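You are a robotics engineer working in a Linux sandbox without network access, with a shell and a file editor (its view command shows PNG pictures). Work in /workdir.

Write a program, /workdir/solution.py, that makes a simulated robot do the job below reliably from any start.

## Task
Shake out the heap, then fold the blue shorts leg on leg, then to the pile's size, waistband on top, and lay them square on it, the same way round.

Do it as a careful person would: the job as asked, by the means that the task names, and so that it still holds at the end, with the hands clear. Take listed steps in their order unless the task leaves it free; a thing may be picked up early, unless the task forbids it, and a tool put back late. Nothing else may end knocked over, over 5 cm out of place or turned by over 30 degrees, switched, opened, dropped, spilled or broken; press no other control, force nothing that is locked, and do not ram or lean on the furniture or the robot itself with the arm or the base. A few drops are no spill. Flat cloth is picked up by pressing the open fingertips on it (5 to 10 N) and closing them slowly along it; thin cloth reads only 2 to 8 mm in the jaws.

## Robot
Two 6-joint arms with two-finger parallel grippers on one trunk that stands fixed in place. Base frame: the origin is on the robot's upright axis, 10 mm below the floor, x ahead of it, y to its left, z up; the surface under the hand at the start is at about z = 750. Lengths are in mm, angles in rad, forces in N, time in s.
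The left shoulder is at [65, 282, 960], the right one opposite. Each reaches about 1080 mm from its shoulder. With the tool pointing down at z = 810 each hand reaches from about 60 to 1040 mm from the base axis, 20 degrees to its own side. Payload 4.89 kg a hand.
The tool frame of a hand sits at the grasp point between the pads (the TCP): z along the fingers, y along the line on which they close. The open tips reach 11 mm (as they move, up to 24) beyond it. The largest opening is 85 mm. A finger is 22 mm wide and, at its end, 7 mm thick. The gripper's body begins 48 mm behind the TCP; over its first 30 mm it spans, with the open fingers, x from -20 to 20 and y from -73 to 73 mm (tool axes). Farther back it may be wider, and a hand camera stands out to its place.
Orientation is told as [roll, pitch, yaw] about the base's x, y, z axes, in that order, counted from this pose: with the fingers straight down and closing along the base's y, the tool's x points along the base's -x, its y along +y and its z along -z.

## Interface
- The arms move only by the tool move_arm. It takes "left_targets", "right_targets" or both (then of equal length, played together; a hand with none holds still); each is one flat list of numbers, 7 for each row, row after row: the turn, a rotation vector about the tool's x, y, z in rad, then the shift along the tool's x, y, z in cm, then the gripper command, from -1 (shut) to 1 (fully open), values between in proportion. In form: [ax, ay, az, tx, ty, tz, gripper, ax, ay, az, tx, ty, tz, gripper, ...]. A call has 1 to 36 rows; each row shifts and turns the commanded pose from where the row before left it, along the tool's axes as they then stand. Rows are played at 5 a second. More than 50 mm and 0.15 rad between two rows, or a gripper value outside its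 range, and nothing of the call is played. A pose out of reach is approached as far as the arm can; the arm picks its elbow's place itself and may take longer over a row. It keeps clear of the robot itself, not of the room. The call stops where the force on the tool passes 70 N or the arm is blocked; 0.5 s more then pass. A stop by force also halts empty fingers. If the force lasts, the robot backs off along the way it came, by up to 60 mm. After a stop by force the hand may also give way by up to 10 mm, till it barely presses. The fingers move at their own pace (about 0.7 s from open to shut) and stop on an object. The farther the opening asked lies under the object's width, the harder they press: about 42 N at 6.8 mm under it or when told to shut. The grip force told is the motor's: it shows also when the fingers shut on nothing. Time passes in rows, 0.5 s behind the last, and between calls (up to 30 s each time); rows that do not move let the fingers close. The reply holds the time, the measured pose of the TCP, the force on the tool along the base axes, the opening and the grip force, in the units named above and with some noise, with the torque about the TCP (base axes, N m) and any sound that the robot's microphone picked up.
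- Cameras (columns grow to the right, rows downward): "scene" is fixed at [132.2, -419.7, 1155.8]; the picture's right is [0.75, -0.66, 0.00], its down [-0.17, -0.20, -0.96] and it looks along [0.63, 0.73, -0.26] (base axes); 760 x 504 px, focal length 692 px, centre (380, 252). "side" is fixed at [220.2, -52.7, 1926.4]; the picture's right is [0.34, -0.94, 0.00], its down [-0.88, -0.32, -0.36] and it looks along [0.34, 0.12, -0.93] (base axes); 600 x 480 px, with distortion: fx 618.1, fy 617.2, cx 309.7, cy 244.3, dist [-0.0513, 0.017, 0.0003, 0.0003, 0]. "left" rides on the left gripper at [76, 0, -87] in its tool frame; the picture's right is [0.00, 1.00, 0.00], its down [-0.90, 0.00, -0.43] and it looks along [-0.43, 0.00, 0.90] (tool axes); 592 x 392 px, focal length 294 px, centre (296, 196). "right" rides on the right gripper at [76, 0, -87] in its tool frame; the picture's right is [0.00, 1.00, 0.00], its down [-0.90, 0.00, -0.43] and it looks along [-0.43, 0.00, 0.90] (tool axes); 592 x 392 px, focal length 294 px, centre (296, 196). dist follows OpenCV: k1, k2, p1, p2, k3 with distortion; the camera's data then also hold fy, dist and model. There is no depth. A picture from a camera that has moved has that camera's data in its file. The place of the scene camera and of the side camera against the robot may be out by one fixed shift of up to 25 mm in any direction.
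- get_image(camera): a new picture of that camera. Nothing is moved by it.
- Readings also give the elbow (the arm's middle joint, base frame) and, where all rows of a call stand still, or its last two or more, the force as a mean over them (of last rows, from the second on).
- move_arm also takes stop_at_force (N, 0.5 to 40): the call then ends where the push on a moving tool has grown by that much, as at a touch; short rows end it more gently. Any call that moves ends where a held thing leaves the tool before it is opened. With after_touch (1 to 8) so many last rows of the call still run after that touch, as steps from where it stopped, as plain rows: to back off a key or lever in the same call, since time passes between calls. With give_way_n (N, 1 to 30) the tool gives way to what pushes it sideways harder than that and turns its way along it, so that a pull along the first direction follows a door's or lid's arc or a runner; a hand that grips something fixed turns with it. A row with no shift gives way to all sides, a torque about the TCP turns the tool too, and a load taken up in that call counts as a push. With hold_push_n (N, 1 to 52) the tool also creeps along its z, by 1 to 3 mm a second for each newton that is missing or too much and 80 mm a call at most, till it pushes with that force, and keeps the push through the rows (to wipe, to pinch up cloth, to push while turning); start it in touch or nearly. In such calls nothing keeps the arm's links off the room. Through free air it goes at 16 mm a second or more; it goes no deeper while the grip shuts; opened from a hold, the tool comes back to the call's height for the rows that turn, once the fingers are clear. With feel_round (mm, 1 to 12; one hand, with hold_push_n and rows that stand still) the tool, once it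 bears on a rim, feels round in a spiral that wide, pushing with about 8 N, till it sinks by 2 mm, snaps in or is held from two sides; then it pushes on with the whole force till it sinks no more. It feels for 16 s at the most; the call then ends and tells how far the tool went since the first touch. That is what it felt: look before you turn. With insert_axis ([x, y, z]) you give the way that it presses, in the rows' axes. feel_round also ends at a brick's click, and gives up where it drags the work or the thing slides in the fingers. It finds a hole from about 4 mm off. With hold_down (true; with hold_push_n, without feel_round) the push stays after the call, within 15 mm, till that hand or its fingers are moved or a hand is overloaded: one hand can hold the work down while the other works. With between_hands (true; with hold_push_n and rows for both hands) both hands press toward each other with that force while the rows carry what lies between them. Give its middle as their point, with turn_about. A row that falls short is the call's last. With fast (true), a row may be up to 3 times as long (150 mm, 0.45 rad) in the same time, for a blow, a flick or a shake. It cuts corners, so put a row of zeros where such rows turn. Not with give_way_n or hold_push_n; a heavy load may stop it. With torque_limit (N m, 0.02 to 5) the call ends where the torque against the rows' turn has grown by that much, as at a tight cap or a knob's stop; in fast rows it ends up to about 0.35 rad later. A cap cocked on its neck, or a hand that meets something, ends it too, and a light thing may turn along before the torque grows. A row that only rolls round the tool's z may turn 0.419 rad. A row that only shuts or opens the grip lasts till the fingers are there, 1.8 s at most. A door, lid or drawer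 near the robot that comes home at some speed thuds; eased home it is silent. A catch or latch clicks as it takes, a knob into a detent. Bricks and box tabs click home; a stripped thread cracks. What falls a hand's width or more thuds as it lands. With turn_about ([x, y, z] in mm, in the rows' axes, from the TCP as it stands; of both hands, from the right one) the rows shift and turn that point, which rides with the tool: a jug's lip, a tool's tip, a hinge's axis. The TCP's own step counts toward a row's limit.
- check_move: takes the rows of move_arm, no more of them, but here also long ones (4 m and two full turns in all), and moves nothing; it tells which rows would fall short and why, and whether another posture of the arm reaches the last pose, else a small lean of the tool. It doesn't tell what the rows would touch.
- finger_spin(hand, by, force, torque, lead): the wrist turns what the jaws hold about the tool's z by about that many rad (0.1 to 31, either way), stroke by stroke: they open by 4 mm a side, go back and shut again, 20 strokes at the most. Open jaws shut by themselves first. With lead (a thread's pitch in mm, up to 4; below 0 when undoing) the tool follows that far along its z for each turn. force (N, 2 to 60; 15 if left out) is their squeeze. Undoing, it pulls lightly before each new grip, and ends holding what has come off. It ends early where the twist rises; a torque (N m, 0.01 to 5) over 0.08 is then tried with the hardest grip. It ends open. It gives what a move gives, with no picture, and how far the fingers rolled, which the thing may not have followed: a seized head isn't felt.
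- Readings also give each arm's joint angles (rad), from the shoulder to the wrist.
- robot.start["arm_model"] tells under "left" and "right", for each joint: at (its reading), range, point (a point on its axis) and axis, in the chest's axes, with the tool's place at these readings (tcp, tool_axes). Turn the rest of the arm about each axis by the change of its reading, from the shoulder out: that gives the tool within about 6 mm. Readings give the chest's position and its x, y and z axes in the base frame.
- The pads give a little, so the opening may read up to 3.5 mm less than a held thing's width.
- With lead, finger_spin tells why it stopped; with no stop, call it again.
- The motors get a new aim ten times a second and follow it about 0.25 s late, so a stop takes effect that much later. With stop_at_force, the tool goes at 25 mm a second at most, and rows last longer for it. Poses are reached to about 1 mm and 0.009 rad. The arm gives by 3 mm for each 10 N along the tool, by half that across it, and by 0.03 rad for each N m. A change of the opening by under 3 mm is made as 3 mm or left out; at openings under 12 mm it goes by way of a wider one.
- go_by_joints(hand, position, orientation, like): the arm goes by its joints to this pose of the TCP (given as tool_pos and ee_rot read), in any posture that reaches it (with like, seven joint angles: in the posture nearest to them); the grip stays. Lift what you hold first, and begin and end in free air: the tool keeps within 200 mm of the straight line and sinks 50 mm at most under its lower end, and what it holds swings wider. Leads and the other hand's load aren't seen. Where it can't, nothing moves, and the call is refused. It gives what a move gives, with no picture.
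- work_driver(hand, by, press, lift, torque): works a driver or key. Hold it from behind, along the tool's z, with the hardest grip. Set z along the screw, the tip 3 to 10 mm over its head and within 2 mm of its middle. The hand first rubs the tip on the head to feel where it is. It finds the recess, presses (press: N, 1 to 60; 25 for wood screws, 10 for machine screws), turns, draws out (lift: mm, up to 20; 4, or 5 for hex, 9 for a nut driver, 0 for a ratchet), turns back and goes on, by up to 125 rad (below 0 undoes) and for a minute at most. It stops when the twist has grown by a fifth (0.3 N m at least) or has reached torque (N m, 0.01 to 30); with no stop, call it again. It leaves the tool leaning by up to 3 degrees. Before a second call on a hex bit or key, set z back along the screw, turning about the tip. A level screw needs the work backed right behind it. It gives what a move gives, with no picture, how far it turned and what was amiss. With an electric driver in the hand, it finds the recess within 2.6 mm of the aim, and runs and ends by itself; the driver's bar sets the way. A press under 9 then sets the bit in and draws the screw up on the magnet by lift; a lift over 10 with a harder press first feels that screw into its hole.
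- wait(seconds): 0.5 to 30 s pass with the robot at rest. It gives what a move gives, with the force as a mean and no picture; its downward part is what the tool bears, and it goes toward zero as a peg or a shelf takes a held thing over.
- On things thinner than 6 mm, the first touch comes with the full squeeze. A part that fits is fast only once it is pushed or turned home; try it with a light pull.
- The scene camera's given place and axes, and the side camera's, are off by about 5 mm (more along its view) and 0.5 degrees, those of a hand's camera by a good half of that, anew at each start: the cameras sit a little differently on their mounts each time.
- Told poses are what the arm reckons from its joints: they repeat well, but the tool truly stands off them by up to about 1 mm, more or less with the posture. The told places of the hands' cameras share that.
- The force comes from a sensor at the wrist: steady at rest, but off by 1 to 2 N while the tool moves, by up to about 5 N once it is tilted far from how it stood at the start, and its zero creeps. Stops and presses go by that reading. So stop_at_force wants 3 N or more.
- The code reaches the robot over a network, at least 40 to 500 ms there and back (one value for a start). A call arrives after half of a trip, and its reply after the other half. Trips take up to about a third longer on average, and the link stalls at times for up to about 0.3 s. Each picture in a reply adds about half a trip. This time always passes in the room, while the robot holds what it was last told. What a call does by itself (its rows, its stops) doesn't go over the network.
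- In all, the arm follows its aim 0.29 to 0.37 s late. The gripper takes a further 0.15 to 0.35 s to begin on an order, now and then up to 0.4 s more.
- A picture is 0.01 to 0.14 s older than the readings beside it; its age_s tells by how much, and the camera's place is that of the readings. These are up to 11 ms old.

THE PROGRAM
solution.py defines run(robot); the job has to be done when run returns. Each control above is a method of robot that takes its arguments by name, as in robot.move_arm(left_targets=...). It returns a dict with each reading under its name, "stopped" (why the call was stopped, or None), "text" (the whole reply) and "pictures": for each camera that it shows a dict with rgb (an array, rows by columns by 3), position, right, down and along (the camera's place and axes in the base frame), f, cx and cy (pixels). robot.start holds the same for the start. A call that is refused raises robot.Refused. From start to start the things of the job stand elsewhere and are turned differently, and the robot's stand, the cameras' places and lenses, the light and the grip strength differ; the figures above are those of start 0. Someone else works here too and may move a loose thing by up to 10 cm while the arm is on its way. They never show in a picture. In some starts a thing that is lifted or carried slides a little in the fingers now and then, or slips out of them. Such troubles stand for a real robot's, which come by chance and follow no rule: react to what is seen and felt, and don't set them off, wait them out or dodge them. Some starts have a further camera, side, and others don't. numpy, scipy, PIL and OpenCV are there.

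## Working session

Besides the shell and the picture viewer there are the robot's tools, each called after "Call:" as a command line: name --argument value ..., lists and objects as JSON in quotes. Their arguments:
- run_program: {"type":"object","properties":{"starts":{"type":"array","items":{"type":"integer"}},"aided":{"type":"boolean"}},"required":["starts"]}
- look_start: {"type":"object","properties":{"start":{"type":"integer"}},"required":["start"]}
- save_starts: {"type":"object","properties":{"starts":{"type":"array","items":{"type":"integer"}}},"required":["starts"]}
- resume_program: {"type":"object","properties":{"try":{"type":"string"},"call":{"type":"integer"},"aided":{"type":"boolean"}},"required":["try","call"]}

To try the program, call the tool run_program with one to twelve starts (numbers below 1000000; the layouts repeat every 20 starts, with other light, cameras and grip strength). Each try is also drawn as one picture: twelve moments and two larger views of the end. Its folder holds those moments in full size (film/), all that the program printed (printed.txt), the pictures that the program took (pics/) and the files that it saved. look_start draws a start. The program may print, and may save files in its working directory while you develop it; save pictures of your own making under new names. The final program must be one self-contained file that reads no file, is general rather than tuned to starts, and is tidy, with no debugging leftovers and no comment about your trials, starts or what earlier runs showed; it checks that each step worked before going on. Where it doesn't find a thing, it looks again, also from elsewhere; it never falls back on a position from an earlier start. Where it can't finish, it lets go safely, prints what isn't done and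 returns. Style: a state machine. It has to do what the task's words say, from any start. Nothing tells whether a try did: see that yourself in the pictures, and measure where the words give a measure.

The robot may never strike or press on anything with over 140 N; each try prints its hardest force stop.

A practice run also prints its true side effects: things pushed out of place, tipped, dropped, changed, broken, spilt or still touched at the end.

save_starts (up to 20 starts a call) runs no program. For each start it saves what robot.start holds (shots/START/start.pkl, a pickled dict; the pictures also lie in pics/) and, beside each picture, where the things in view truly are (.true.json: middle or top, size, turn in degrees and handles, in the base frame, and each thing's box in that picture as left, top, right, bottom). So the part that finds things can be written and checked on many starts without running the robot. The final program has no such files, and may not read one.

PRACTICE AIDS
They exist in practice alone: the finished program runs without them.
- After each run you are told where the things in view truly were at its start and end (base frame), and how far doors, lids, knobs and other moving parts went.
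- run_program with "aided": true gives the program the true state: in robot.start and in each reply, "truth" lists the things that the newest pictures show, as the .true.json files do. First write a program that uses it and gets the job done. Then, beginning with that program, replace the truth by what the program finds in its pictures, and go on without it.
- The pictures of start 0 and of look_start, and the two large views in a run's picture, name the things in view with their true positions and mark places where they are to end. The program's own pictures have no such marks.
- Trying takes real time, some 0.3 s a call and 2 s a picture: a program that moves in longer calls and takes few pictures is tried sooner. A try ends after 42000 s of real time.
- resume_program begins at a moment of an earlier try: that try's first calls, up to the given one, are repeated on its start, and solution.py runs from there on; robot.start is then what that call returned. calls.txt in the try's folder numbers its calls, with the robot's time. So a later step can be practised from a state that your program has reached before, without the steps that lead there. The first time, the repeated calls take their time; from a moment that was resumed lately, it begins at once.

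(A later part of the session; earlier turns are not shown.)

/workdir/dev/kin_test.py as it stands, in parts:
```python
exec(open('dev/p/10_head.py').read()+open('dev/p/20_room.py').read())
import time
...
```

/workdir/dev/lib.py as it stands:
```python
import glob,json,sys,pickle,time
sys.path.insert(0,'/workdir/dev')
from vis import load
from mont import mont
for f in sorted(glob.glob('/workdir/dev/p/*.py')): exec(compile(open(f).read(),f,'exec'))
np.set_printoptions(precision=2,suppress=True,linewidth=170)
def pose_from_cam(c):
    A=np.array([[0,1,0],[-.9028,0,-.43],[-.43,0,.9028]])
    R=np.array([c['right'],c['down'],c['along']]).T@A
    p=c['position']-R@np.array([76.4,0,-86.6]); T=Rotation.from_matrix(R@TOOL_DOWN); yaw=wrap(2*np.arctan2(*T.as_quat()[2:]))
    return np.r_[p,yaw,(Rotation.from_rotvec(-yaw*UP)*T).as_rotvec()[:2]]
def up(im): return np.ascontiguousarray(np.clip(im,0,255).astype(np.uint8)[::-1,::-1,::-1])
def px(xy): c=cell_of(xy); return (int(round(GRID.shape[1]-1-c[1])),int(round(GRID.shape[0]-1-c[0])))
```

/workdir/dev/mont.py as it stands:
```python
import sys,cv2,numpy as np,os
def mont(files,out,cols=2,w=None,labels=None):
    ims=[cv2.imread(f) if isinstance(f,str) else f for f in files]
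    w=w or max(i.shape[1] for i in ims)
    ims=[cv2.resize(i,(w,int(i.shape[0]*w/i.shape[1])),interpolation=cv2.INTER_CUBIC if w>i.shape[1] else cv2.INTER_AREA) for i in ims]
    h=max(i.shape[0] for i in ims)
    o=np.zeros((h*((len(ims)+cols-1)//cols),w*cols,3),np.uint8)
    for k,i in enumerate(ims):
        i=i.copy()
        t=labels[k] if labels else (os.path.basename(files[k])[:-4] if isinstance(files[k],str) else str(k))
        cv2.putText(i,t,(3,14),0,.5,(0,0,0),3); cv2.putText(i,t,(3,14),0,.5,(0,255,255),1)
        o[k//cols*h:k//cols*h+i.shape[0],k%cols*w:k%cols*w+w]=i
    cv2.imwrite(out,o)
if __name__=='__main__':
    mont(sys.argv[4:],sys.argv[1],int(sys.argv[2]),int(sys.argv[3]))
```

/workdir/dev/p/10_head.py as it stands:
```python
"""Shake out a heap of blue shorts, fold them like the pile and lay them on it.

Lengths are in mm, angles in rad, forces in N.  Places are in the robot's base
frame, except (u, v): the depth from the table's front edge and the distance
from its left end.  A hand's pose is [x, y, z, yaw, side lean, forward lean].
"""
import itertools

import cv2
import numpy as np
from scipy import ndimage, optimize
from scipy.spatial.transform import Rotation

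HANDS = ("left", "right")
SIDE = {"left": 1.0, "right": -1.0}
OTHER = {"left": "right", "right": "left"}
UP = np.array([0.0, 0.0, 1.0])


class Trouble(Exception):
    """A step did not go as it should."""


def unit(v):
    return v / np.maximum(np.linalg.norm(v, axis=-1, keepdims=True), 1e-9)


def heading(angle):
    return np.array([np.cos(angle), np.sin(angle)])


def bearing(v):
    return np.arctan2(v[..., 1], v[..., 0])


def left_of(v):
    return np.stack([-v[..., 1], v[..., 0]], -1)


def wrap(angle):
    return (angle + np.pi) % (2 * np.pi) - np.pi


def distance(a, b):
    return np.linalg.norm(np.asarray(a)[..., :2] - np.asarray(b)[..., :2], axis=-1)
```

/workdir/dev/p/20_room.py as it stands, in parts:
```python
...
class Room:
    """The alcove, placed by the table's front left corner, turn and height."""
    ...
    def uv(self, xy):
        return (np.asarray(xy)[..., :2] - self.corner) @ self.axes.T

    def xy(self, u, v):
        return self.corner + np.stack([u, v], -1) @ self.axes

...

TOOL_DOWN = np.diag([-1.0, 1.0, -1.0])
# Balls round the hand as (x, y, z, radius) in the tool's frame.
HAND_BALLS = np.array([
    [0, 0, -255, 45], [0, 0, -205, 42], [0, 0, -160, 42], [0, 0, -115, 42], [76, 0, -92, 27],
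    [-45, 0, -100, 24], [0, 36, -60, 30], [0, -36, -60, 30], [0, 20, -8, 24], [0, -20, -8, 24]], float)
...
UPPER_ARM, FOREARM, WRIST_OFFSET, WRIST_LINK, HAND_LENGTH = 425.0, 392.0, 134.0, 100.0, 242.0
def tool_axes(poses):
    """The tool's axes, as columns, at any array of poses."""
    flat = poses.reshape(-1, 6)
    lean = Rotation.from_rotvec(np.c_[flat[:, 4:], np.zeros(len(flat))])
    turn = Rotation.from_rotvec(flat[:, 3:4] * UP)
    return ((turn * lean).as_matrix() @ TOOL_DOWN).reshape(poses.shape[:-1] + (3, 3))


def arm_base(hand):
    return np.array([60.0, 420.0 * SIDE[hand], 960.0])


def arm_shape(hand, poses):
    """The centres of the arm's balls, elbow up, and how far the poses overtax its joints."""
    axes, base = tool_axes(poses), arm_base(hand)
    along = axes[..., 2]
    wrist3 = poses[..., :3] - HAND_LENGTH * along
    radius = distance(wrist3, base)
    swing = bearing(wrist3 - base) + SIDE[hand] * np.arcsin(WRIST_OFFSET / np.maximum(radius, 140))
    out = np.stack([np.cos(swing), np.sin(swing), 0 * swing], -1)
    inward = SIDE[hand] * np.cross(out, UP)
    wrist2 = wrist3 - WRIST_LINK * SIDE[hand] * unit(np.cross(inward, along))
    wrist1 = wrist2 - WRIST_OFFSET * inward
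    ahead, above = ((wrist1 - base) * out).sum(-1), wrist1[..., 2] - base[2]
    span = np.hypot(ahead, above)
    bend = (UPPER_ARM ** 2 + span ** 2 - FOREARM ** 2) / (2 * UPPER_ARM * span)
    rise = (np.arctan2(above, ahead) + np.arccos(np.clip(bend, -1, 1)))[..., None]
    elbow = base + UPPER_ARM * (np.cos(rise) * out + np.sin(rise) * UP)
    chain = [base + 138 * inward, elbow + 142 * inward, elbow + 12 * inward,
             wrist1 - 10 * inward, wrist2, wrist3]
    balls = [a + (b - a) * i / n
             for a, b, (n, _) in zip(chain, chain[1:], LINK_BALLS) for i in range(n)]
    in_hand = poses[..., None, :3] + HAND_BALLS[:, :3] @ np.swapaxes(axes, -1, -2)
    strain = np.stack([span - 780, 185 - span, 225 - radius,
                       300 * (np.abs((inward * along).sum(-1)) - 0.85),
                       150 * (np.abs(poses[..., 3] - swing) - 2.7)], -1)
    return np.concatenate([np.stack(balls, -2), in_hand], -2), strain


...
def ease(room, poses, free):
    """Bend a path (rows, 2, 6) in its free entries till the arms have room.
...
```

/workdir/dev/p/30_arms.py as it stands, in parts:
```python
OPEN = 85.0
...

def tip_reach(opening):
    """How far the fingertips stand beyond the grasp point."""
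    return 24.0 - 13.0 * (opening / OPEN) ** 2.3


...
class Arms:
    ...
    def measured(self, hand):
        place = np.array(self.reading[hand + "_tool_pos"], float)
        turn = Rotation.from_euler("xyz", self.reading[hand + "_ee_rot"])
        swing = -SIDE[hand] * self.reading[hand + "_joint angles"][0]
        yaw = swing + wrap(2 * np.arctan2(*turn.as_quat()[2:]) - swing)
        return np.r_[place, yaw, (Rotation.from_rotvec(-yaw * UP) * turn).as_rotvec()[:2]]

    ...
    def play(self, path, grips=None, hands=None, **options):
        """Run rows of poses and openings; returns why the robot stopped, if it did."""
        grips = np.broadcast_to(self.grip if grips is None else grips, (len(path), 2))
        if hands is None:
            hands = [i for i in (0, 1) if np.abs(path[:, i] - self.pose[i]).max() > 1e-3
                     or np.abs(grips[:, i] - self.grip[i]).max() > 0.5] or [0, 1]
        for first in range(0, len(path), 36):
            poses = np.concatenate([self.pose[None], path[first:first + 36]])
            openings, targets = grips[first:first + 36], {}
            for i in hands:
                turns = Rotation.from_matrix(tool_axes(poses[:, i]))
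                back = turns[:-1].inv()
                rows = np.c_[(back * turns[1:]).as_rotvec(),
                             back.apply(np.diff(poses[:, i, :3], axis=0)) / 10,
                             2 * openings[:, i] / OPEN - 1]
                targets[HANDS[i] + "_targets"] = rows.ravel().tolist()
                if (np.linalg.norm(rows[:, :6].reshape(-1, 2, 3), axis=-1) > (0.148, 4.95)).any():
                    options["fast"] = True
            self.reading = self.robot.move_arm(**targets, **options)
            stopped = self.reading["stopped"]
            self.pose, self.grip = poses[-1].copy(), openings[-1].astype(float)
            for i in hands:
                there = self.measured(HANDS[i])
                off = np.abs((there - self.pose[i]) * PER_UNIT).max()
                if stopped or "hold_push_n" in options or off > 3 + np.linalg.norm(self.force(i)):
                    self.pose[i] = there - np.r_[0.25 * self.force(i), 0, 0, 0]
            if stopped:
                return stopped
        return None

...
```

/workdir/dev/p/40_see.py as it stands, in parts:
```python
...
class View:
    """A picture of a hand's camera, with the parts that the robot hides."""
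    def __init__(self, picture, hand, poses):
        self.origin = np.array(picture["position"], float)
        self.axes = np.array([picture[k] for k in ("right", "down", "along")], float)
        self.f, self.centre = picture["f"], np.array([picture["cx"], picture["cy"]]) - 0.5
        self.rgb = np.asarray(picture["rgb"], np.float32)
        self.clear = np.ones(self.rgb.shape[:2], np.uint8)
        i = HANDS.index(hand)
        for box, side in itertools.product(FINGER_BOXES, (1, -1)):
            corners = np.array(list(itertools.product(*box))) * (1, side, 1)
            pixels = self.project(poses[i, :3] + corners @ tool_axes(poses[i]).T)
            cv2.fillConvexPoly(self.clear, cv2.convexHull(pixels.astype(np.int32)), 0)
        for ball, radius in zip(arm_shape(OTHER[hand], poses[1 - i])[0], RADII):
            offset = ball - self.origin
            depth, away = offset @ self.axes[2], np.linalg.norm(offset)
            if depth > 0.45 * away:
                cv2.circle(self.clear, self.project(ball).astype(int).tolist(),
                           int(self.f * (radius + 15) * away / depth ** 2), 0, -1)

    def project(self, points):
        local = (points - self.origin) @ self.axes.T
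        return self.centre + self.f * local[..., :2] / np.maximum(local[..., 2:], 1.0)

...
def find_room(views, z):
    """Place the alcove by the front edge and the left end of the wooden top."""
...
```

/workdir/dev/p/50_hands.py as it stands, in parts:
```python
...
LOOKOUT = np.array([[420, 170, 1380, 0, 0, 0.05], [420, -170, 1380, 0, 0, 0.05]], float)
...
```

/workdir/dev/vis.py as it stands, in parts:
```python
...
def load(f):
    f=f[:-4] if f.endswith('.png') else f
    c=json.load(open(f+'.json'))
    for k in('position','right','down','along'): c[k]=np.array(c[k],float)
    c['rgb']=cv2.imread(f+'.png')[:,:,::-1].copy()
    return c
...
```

View /workdir/v/b.jpg

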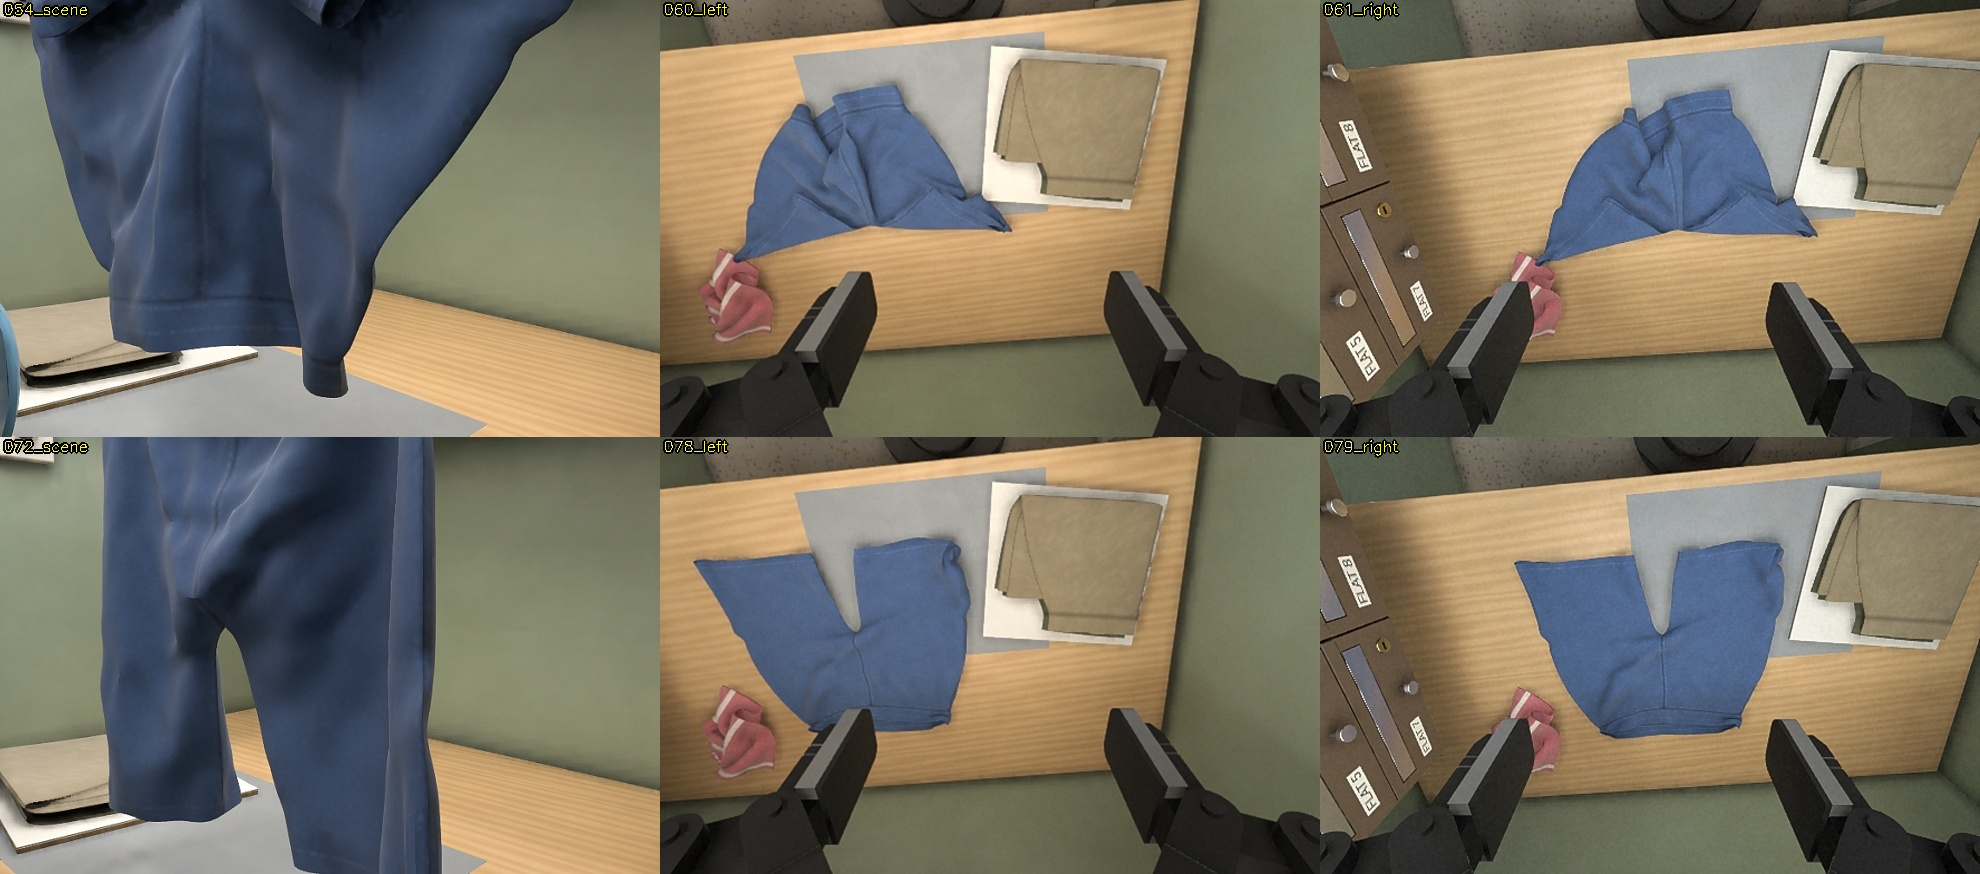

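View /workdir/v/a.jpg

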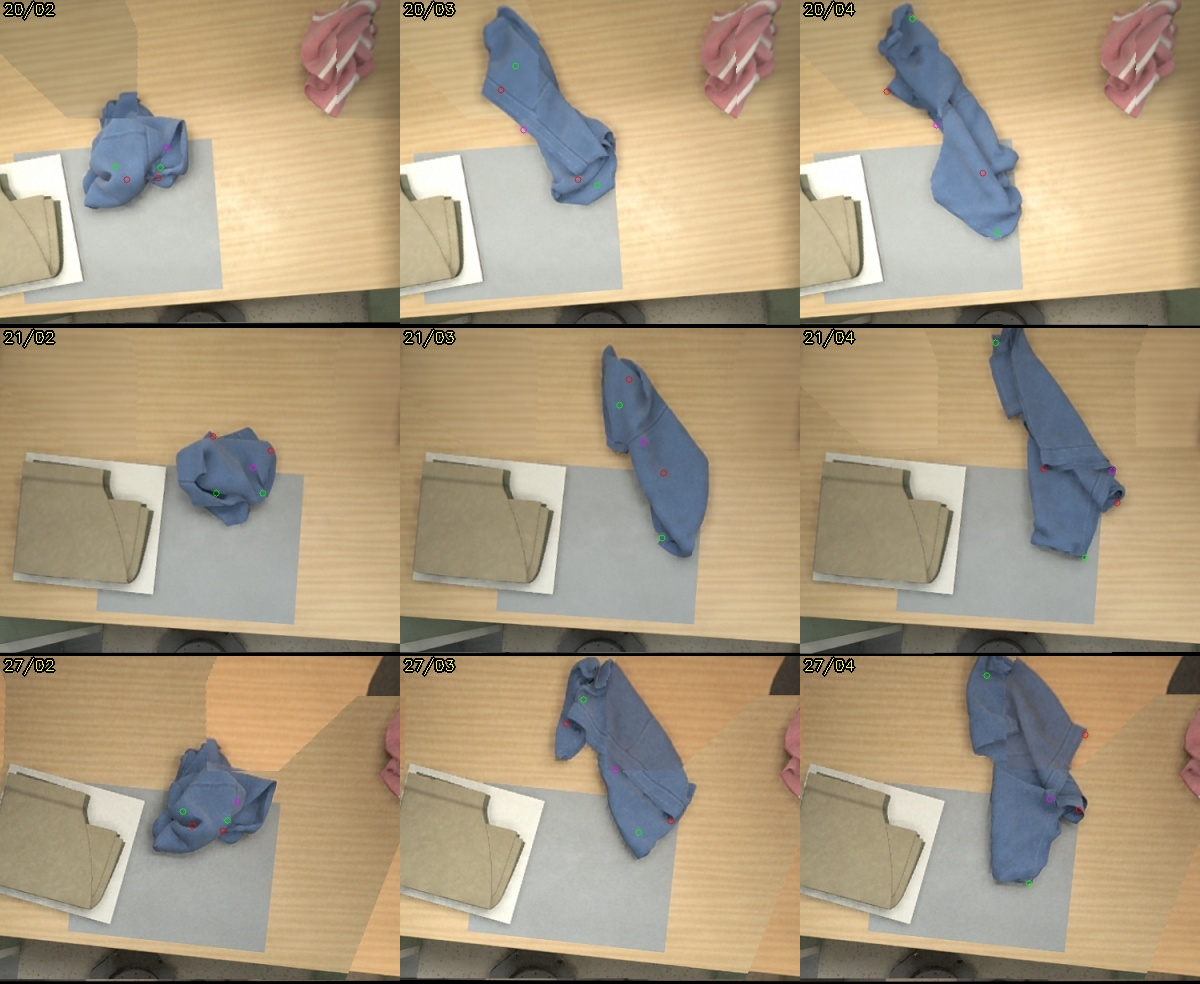

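```bash
cd /workdir; cat >> dev/lib.py <<'EOF'
def read_look(f):
    d=pickle.load(open(f,'rb'))
    for v in d['views']: v['rgb']=cv2.imdecode(v['png'],1)
    d['V']=[View(v,h,d['poses']) for v,h in zip(d['views'],d['hands'])]
    d['R']=Room(*d['room']) if d['room'] else None
    return d
def uvmap(view,R,h,u0,u1,v0,v1,s=1.0,grid=0,gain=1.0):
    """picture in room axes: far up, left left"""
    U,V=np.meshgrid(np.arange(u1,u0,-s),np.arange(v0,v1,s),indexing='ij')
    P=np.dstack([R.xy(U,V),np.full(U.shape,R.z+h)])
    im=cv2.remap(view.rgb,view.project(P).astype(np.float32),None,cv2.INTER_CUBIC)
    im=np.ascontiguousarray(np.clip(im*gain,0,255).astype(np.uint8)[...,::-1])
    if grid:
        for u in range(int(np.ceil(u0/grid))*grid,int(u1),grid):
            for v in range(int(np.ceil(v0/grid))*grid,int(v1),grid):
                cv2.drawMarker(im,(int((v-v0)/s),int((u1-u)/s)),(0,255,255),0,5)
            cv2.putText(im,str(u),(0,int((u1-u)/s)),0,.35,(0,0,0))
        for v in range(int(np.ceil(v0/grid))*grid,int(v1),grid): cv2.putText(im,str(v),(int((v-v0)/s),10),0,.35,(0,0,0))
    return im
EOF
cd dev; python3 - <<'EOF'
from lib import *
d=read_look('../runs/004_start28/look06.pkl'); R=d['R']
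a=uvmap(d['V'][1],R,5,0,700,350,1100,.8,50,1.3); b=uvmap(d['V'][0],R,42,0,700,0,500,.8,50,1.3)
cv2.imwrite('../v/a.png',np.hstack([b,a]))
print(d['truth']); print(R.uv(np.array(d['truth']['own_corners'])))
import json
print(json.load(open('../shots/8/pics/000_side.true.json')))
EOF
```

```text
{'name': 'blue shorts', 'centre': [639.0, -140.0, 745.0], 'corners': [[841.0, 66.0, 749.0], [394.0, 93.0, 766.0], [434.0, -457.0, 741.0], [866.0, -299.0, 748.0]], 'top_z': 783.0, 'own_corners': [[429.0, 104.0, 741.0], [434.0, -457.0, 741.0], [858.0, -291.0, 767.0], [836.0, 53.0, 757.0]], 'lies_open': 0.9, 'neck': [875.0, -105.0, 746.0]}
[[ 183.94  484.62]
 [ 144.09 1044.22]
 [ 580.    912.64]
 [ 585.56  567.98]]
{'time_s': 0.0, 'things': [{'name': 'blue shorts', 'centre': [647.0, 21.0, 767.0], 'corners': [[692.0, 125.0, 736.0], [553.0, 75.0, 779.0], [611.0, -103.0, 735.0], [771.0, -35.0, 745.0]], 'top_z': 855.0, 'own_corners': [[598.0, 28.0, 735.0], [614.0, -88.0, 735.0], [723.0, -91.0, 738.0], [736.0, 58.0, 736.0]], 'lies_open': 0.18, 'neck': [674.0, -52.0, 735.0], 'box': [237, 210, 363, 329]}, {'name': 'folded shorts', 'centre': [454.0, 342.0, 766.0], 'size': [317.0, 278.0, 16.0], 'yaw': -93.0, 'tilt': 0, 'foot_top_z': [758.0, 775.0], 'box': [-4, 226, 186, 406]}, {'name': 'guest towel', 'centre': [894.0, -498.0, 757.0], 'corners': [[791.0, -423.0, 737.0], [736.0, -499.0, 736.0], [985.0, -568.0, 736.0], [1003.0, -442.0, 736.0]], 'top_z': 803.0, 'own_corners': [[853.0, -502.0, 736.0], [985.0, -568.0, 736.0], [1003.0, -442.0, 736.0], [736.0, -499.0, 736.0]], 'lies_open': 0.26, 'box': [519, 159, 561, 285]}, {'name': 'folded shorts', 'centre': [448.0, 338.0, 750.0], 'size': [317.0, 278.0, 16.0], 'yaw': -95.0, 'tilt': 0, 'foot_top_z': [739.0, 761.0], 'box': [66, 225, 191, 405]}, {'name':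 'work board', 'centre': [459.0, 339.0, 738.0], 'size': [350.0, 320.0, 9.0], 'yaw': -94.0, 'tilt': 0, 'foot_top_z': [733.0, 742.0], 'box': [-4, 214, 222, 427]}]}
```

View /workdir/v/a.png

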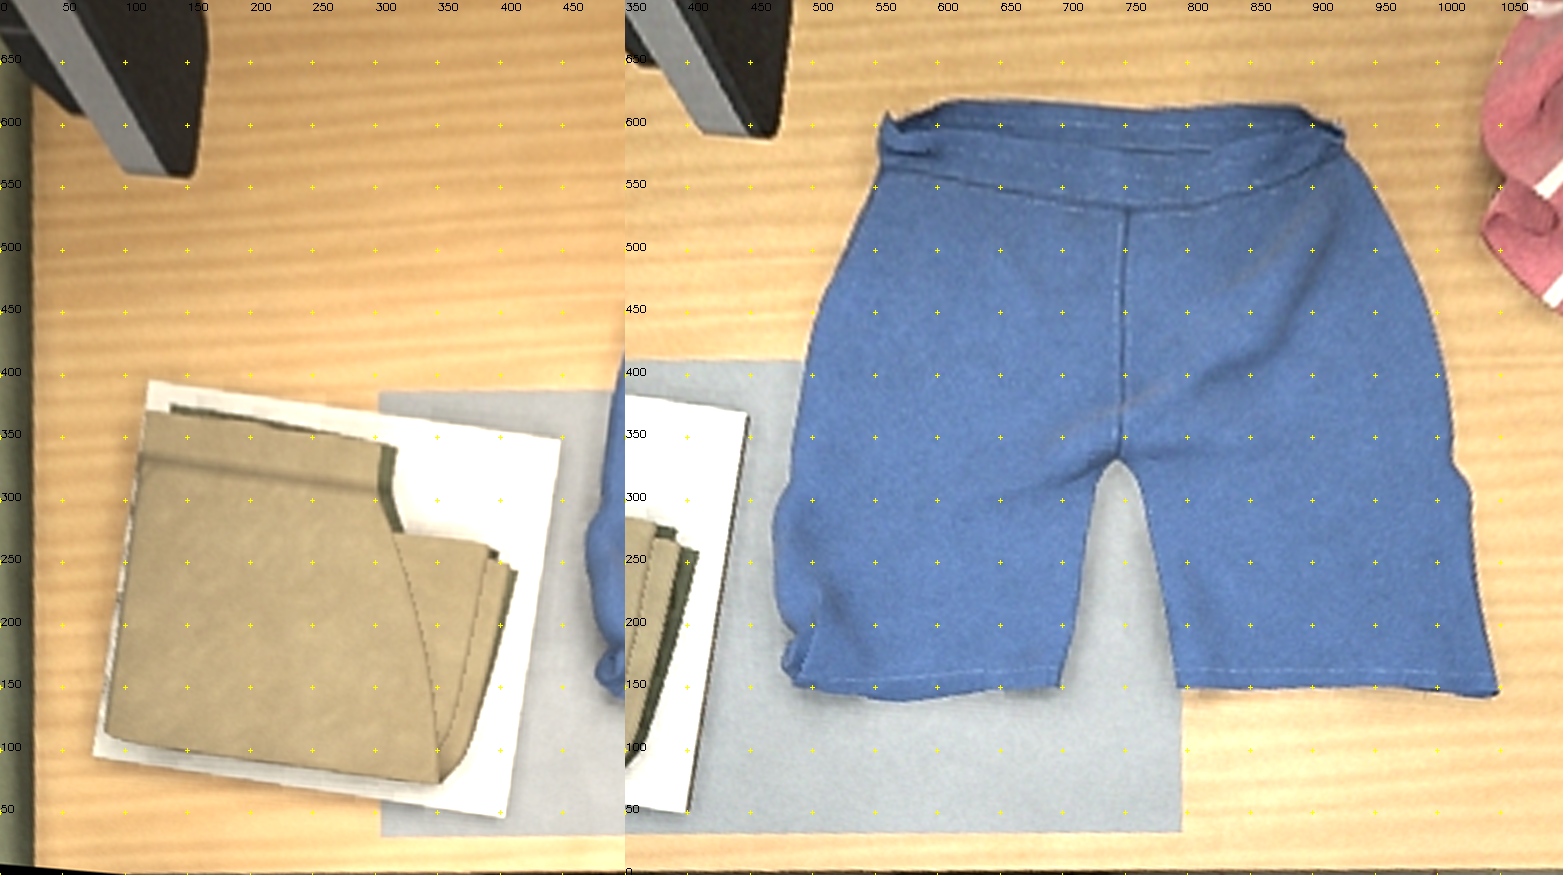

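```bash
cd /workdir/dev; cat > rooms.py <<'EOF'
from lib import *
out={}
for st in (20,21,22,23,24,25,27,29,31,32,34,35):
    P={h:load(sorted(glob.glob(f'/workdir/runs/003_start{st}/pics/*{h}.png'))[1]) for h in HANDS}
    poses=np.array([pose_from_cam(P[h]) for h in HANDS]); V=[View(P[h],h,poses) for h in HANDS]
    T=json.load(open(f'/workdir/shots/{st%20}/pics/000_side.true.json'))['things']
    b=[t for t in T if t['name']=='work board']; p=sorted([t for t in T if t['name']=='folded shorts'],key=lambda t:-t['centre'][2])
    R=find_room(V,745)
    out[st]=(R.corner,R.yaw,745.)
    print(st,R.corner,round(R.yaw,3),[(R.uv(np.array(t['centre'])).round(),round(t['yaw']+90-np.degrees(R.yaw))) for t in b+p])
pickle.dump(out,open('rooms.pkl','wb'))
EOF
python3 rooms.py; grep -h ROOM ../runs/004*/log.txt; ls ../runs/003_start20 ../runs/003_start20/pics; tail -20 ../runs/003_start20/printed.txt | cut -c1-300
```

```text
20 [201.74 655.24] 0.084 [(array([219., 264.]), 5), (array([624., 469.]), -1), (array([213., 262.]), 6), (array([208., 271.]), 4)]
21 [309.25 478.82] -0.08 [(array([246., 269.]), -1), (array([241., 266.]), 0), (array([233., 278.]), -2)]
22 [192.62 644.45] 0.1 [(array([624., 463.]), -1), (array([182., 274.]), -1), (array([177., 271.]), 1), (array([170., 285.]), -2)]
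23 [296.24 604.25] -0.072 [(array([237., 253.]), 15), (array([230., 251.]), 16), (array([225., 255.]), 13)]
24 [283.79 613.1 ] -0.064 [(array([627., 462.]), -1), (array([211., 227.]), -5), (array([206., 224.]), -4), (array([198., 233.]), -7)]
25 [206.21 651.52] 0.068 [(array([222., 248.]), -1), (array([217., 246.]), 0), (array([210., 259.]), -2)]
27 [344.37 547.61] -0.124 [(array([239., 252.]), -9), (array([233., 249.]), -7), (array([228., 252.]), -10)]
29 [332.92 533.43] -0.1 [(array([225., 253.]), -5), (array([220., 250.]), -3), (array([212., 259.]), -6)]
31 [218.51 595.51] 0.088 [(array([194., 230.]), 6), (array([188., 228.]), 7), (array([183., 238.]), 5)]
32 [189.3  633.07] 0.104 [(array([251., 230.]), 14), (array([245., 230.]), 15), (array([241., 233.]), 13)]
34 [188.85 649.41] 0.064 [(array([236., 232.]), -4), (array([626., 462.]), -1), (array([230., 230.]), -3), (array([222., 240.]), -5)]
35 [208. 588.] 0.0 [(array([189., 213.]), 0), (array([184., 211.]), 1), (array([177., 225.]), -2)]
ROOM [202.07 651.25] 0.08400000000000035 749.5
ROOM [311.5  481.56] -0.0839999999999998 748.5
ROOM [198.61 650.03] 0.09600000000000036 743.2
ROOM [295.27 597.32] -0.06799999999999978 749.5
ROOM [283.92 615.1 ] -0.06399999999999978 739.5
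ROOM [216.72 657.16] 0.04800000000000032 735.4
ROOM [332.93 547.3 ] -0.10799999999999982 743.5
ROOM [206.92 572.37] 0.08000000000000035 739.2
../runs/003_start20:
calls.txt
film
film.png
pics
printed.txt
solution.py

../runs/003_start20/pics:
000_left.json
000_left.png
000_right.json
000_right.png
000_scene.json
000_scene.png
000_side.json
000_side.png
004_left.json
004_left.png
005_right.json
005_right.png
007_left.json
007_left.png
008_right.json
008_right.png
011_left.json
011_left.png
012_right.json
012_right.png
start t 0.0 stop None pics ['scene', 'right', 'left', 'side'] wall 8409.3
    left [611.1, 425.5, 1023.0] [0.0, -0.002, 0.001] F [0.0, 0.0, 0.0] op 85.3 0.1
    right [550.4, -105.1, 1073.5] [0.0, 0.0, 0.0] F [0.0, 0.0, 0.0] op 85.3 0.0
     {'centre': [625.0, 84.0, 780.0], 'corners': [[495.0, 193.0, 780.0], [551.0, -12.0, 767.0], [683.0, -54.0, 820.0], [765.0, 145.0, 751.0]], 'top_z': 845.0, 'own_corners': [[602.0, 130.0, 751.0], [600.0, 17.0, 751.0], [574.0, 24.0, 778.0], [571.0, 102.0, 751.0]], 'lies_open': 0.21, 'neck': [651.0,
look t 5.0 stop None pics [] wall 8412.3
    left [400.6, 201.0, 1380.4] [-0.005, 0.103, 0.002] F [0.1, -0.1, -0.8] op 85.3 0.0
    right [399.4, -200.0, 1380.6] [-0.002, 0.099, 0.0] F [0.8, 0.0, 0.4] op 85.3 0.1
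     {'centre': [625.0, 84.0, 780.0], 'corners': [[495.0, 193.0, 780.0], [551.0, -12.0, 767.0], [683.0, -54.0, 820.0], [765.0, 145.0, 751.0]], 'top_z': 845.0, 'own_corners': [[602.0, 130.0, 751.0], [600.0, 17.0, 751.0], [574.0, 24.0, 778.0], [571.0, 102.0, 751.0]], 'lies_open': 0.21, 'neck': [651.0,
look t 7.7 stop None pics [] wall 8414.8
    left [400.1, 200.6, 1200.5] [0.305, 0.301, 0.0] F [1.2, -0.3, -1.4] op 85.3 0.0
    right [399.8, -199.9, 1200.4] [-0.3, 0.302, 0.002] F [0.7, -1.9, -0.3] op 85.3 0.0
     {'centre': [625.0, 84.0, 780.0], 'corners': [[495.0, 193.0, 780.0], [551.0, -12.0, 767.0], [683.0, -54.0, 820.0], [765.0, 145.0, 751.0]], 'top_z': 845.0, 'own_corners': [[602.0, 130.0, 751.0], [600.0, 17.0, 751.0], [574.0, 24.0, 778.0], [571.0, 102.0, 751.0]], 'lies_open': 0.21, 'neck': [651.0,
look t 11.4 stop None pics [] wall 8417.5
    left [445.9, 153.5, 1061.3] [0.112, -1.182, 0.187] F [0.8, -0.9, 1.2] op 85.3 0.0
    right [441.6, -158.1, 1075.3] [-0.211, -1.037, -0.264] F [-4.0, 2.9, 1.4] op 85.3 0.0
     {'centre': [625.0, 84.0, 780.0], 'corners': [[495.0, 193.0, 780.0], [551.0, -12.0, 767.0], [683.0, -54.0, 820.0], [765.0, 145.0, 751.0]], 'top_z': 845.0, 'own_corners': [[602.0, 130.0, 751.0], [600.0, 17.0, 751.0], [574.0, 24.0, 778.0], [571.0, 102.0, 751.0]], 'lies_open': 0.21, 'neck': [651.0,
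end t 11.4 stop None pics [] wall 8418.4
    left [445.9, 153.5, 1061.3] [0.112, -1.182, 0.187] F [0.8, -0.9, 1.2] op 85.3 0.0
    right [441.6, -158.1, 1075.3] [-0.211, -1.037, -0.264] F [-4.0, 2.9, 1.4] op 85.3 0.0
     {'centre': [625.0, 84.0, 780.0], 'corners': [[495.0, 193.0, 780.0], [551.0, -12.0, 767.0], [683.0, -54.0, 820.0], [765.0, 145.0, 751.0]], 'top_z': 845.0, 'own_corners': [[602.0, 130.0, 751.0], [600.0, 17.0, 751.0], [574.0, 24.0, 778.0], [571.0, 102.0, 751.0]], 'lies_open': 0.21, 'neck': [651.0,
```

```bash
cd /workdir/dev; python3 - <<'EOF'
import re
def sub(f,a,b,n=1):
    s=open(f).read(); assert s.count(a)>=1,(f,a); open(f,'w').write(s.replace(a,b))
sub('p/10_head.py',"from its left end.  A hand's pose is [x, y, z, yaw, side lean, forward lean].","from its left end.  A hand's pose is [x, y, z, yaw, side lean, forward lean], where\n(x, y, z) is the point at which the fingertips meet.")
sub('p/20_room.py',"TOOL_DOWN = np.diag([-1.0, 1.0, -1.0])\n","TOOL_DOWN = np.diag([-1.0, 1.0, -1.0])\nTIP = 24.0\n")
sub('p/20_room.py',"def arm_base(hand):","def grasp_point(poses):\n    return poses[..., :3] - TIP * tool_axes(poses)[..., 2]\n\n\ndef arm_base(hand):")
sub('p/20_room.py',"wrist3 = poses[..., :3] - HAND_LENGTH * along","wrist3 = poses[..., :3] - (HAND_LENGTH + TIP) * along")
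sub('p/20_room.py',"HAND_BALLS[:, :3] @ np","(HAND_BALLS[:, :3] - TIP * UP) @ np")
sub('p/30_arms.py','''def tip_reach(opening):
    """How far the fingertips stand beyond the grasp point."""
    return 24.0 - 13.0 * (opening / OPEN) ** 2.3''','''def tip_rise(opening):
    """How far the fingertips draw back as they open."""
    return 13.0 * (opening / OPEN) ** 2.3''')
sub('p/30_arms.py',"return np.r_[place, yaw,","return np.r_[place - TIP * turn.apply(UP), yaw,")
sub('p/30_arms.py',"np.diff(poses[:, i, :3], axis=0)","np.diff(grasp_point(poses[:, i]), axis=0)")
sub('p/40_see.py',"self.project(poses[i, :3] + corners","self.project(grasp_point(poses[i]) + corners")
EOF
cat > t3.py <<'EOF'
from lib import *
rooms={k:Room(*v) for k,v in pickle.load(open('rooms.pkl','rb')).items()}
def plans(R,path,swap=True,yawfree=False):
    out=[]
    for order in ([0,1],[1,0])[:1+swap]:
        for flips in itertools.product((0,np.pi),repeat=2):
            P=path[:,order].copy()
            for i in (0,1):
                sw=bearing(P[:,i,:2]-arm_base(HANDS[i])[:2]).mean(); y=P[:,i,3].mean()
                P[:,i,3]+=sw+wrap(y+flips[i]-sw)-y
            free=np.zeros(P.shape,bool); free[...,4:]=True; free[0,:,4]=False
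            Q,w=ease(R,P,free)
            out.append((round(w,1),order,np.round(Q[0,:,3],1).tolist(),np.round(Q[0,:,5],2).tolist(),np.round(Q[-1,:,4:],2).tolist()))
    return sorted(out,key=lambda o:o[0]+20*np.abs(o[4]).max())
for st,R in rooms.items():
    for vc in (740,790):
        a=np.linspace(0,np.pi,9); P=np.zeros((9,2,6))
        for i,(u,r) in enumerate(((130,285),(560,175))):
            P[:,i,:2]=R.xy(u+0*a,vc-r*np.cos(a)); P[:,i,2]=R.z+8+.7*r*np.sin(a); P[:,i,3]=R.yaw
        t=time.time(); print(st,vc,plans(R,P)[:2],round(time.time()-t,1))
EOF
python3 t3.py | sed 's/np.float64//g'
```

```text
20 740 [((1.2), [0, 1], [0.1, 0.1], [0.07, -0.2], [[-0.16, 0.12], [0.06, -0.19]]), ((2.2), [1, 0], [0.1, 0.1], [-0.22, 0.09], [[-0.3, -0.35], [-0.3, 0.04]])] 0.3
20 790 [((1.3), [0, 1], [0.1, 0.1], [0.08, -0.15], [[-0.25, 0.1], [-0.09, -0.16]]), ((2.2), [0, 1], [-3.1, 0.1], [-0.03, -0.15], [[0.25, -0.1], [-0.09, -0.16]])] 0.3
21 740 [((3.4), [0, 1], [-0.1, -0.1], [0.05, -0.13], [[-0.59, -0.01], [0.01, -0.16]]), ((3.6), [0, 1], [-3.2, -0.1], [-0.06, -0.12], [[0.59, 0.02], [0.02, -0.16]])] 0.2
21 790 [((14.5), [0, 1], [-3.2, -0.1], [-0.04, -0.17], [[0.84, 0.18], [-0.03, -0.2]]), ((14.7), [0, 1], [-0.1, -0.1], [0.02, -0.16], [[-0.85, -0.17], [-0.02, -0.18]])] 0.2
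22 740 [((1.3), [0, 1], [0.1, 0.1], [0.08, -0.19], [[-0.18, 0.12], [0.07, -0.18]]), ((2.2), [1, 0], [0.1, 0.1], [-0.21, 0.07], [[-0.32, -0.36], [-0.27, 0.02]])] 0.3
22 790 [((1.1), [0, 1], [-3.0, 0.1], [-0.09, -0.12], [[0.27, -0.12], [-0.08, -0.13]]), ((1.3), [0, 1], [0.1, 0.1], [0.07, -0.15], [[-0.28, 0.11], [-0.08, -0.15]])] 0.3
23 740 [((0.9), [0, 1], [-0.1, -0.1], [0.08, -0.1], [[-0.18, 0.16], [0.04, -0.14]]), ((11.0), [0, 1], [-3.2, -0.1], [0.25, -0.1], [[0.2, -0.13], [0.05, -0.16]])] 0.3
23 790 [((2.0), [0, 1], [-0.1, -0.1], [0.1, -0.11], [[-0.29, 0.16], [-0.07, -0.14]]), ((3.7), [0, 1], [-3.2, -0.1], [-0.01, -0.1], [[0.29, -0.15], [-0.07, -0.15]])] 0.3
24 740 [((0.9), [0, 1], [-0.1, -0.1], [0.09, -0.1], [[-0.17, 0.16], [0.04, -0.14]]), ((10.7), [0, 1], [-3.2, -0.1], [0.28, -0.11], [[0.17, -0.15], [0.04, -0.16]])] 0.3
24 790 [((2.2), [0, 1], [-0.1, -0.1], [0.12, -0.1], [[-0.26, 0.18], [-0.08, -0.13]]), ((3.9), [0, 1], [-3.2, -0.1], [-0.01, -0.1], [[0.25, -0.17], [-0.08, -0.15]])] 0.3
25 740 [((1.0), [0, 1], [0.1, 0.1], [0.09, -0.15], [[-0.14, 0.14], [0.05, -0.16]]), ((2.3), [1, 0], [0.1, 0.1], [-0.22, 0.09], [[-0.31, -0.35], [-0.29, 0.04]])] 0.4
25 790 [((1.0), [0, 1], [0.1, 0.1], [0.11, -0.12], [[-0.24, 0.13], [-0.09, -0.13]]), ((2.5), [0, 1], [-3.1, 0.1], [-0.04, -0.13], [[0.24, -0.12], [-0.09, -0.14]])] 0.3
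27 740 [((2.3), [0, 1], [-0.1, -0.1], [0.09, -0.1], [[-0.33, 0.13], [0.02, -0.13]]), ((7.7), [0, 1], [-3.3, -0.1], [0.13, -0.1], [[0.32, -0.12], [0.03, -0.15]])] 0.3
27 790 [((1.9), [0, 1], [-0.1, -0.1], [0.08, -0.12], [[-0.5, 0.03], [-0.04, -0.15]]), ((2.1), [0, 1], [-3.3, -0.1], [-0.07, -0.11], [[0.5, -0.03], [-0.04, -0.15]])] 0.3
29 740 [((1.9), [0, 1], [-0.1, -0.1], [0.08, -0.12], [[-0.39, 0.1], [0.02, -0.14]]), ((4.2), [0, 1], [-3.2, -0.1], [0.02, -0.11], [[0.38, -0.09], [0.03, -0.15]])] 0.3
29 790 [((3.0), [0, 1], [-0.1, -0.1], [0.06, -0.14], [[-0.57, -0.02], [-0.03, -0.17]]), ((3.1), [0, 1], [-3.2, -0.1], [-0.07, -0.11], [[0.57, 0.02], [-0.03, -0.16]])] 0.3
31 740 [((1.0), [0, 1], [0.1, 0.1], [0.09, -0.12], [[-0.24, 0.13], [0.08, -0.15]]), ((1.8), [0, 1], [-3.1, 0.1], [-0.06, -0.13], [[0.23, -0.12], [0.09, -0.16]])] 0.3
31 790 [((1.0), [0, 1], [0.1, 0.1], [0.09, -0.13], [[-0.35, 0.09], [-0.05, -0.15]]), ((1.3), [0, 1], [-3.1, 0.1], [-0.09, -0.17], [[0.34, -0.08], [-0.05, -0.17]])] 0.3
32 740 [((1.1), [0, 1], [0.1, 0.1], [0.09, -0.16], [[-0.19, 0.13], [0.07, -0.17]]), ((5.4), [0, 1], [-3.0, 0.1], [0.09, -0.16], [[0.19, -0.09], [0.07, -0.19]])] 0.4
32 790 [((1.2), [0, 1], [-3.0, 0.1], [-0.09, -0.12], [[0.28, -0.12], [-0.07, -0.13]]), ((1.2), [0, 1], [0.1, 0.1], [0.1, -0.11], [[-0.29, 0.12], [-0.07, -0.13]])] 0.3
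34 740 [((0.8), [0, 1], [0.1, 0.1], [0.12, -0.09], [[-0.12, 0.16], [0.04, -0.13]]), ((2.4), [1, 0], [0.1, 0.1], [-0.2, 0.08], [[-0.26, -0.3], [-0.29, 0.03]])] 0.4
34 790 [((1.0), [0, 1], [0.1, 0.1], [0.11, -0.12], [[-0.22, 0.14], [-0.09, -0.14]]), ((1.1), [0, 1], [-3.1, 0.1], [-0.08, -0.13], [[0.22, -0.14], [-0.09, -0.14]])] 0.4
35 740 [((1.8), [0, 1], [0.0, 0.0], [0.13, -0.1], [[-0.16, 0.21], [0.02, -0.11]]), ((1.9), [0, 1], [-3.1, 0.0], [-0.09, -0.09], [[0.15, -0.21], [0.02, -0.11]])] 0.3
35 790 [((2.2), [0, 1], [0.0, 0.0], [0.11, -0.09], [[-0.3, 0.18], [-0.05, -0.13]]), ((2.2), [0, 1], [-3.1, 0.0], [-0.11, -0.09], [[0.3, -0.18], [-0.05, -0.13]])] 0.3
```

```bash
cd /workdir/dev; cat > t4.py <<'EOF'
from lib import *
ims=[]
for st in (20,21,22,23,24,25,27,29,31,32,34,35):
    T=json.load(open(f'/workdir/shots/{st%20}/pics/000_side.true.json'))['things']
    f=sorted(glob.glob(f'/workdir/runs/003_start{st}/pics/*left.png'))[1]
    P=load(f); poses=np.array([pose_from_cam(P),LOOKOUT[1]]); V=View(P,'left',poses)
    p=sorted([t for t in T if t['name']=='folded shorts'],key=lambda t:-t['centre'][2])[0]
    R=Room(p['centre'][:2],np.radians(p['yaw']+90),p['foot_top_z'][1])
    im=uvmap(V,R,0,-200,200,-220,220,1,0,1.15)
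    cv2.rectangle(im,(220-158,200-139),(220+158,200+139),(0,0,255),1); ims.append(im)
mont(ims,'../v/a.jpg',4,440,[str(s) for s in (20,21,22,23,24,25,27,29,31,32,34,35)])
EOF
python3 t4.py; ls ../runs/004_start28/pics/*true* 2>/dev/null | head -2
```

```text
(no output)
```

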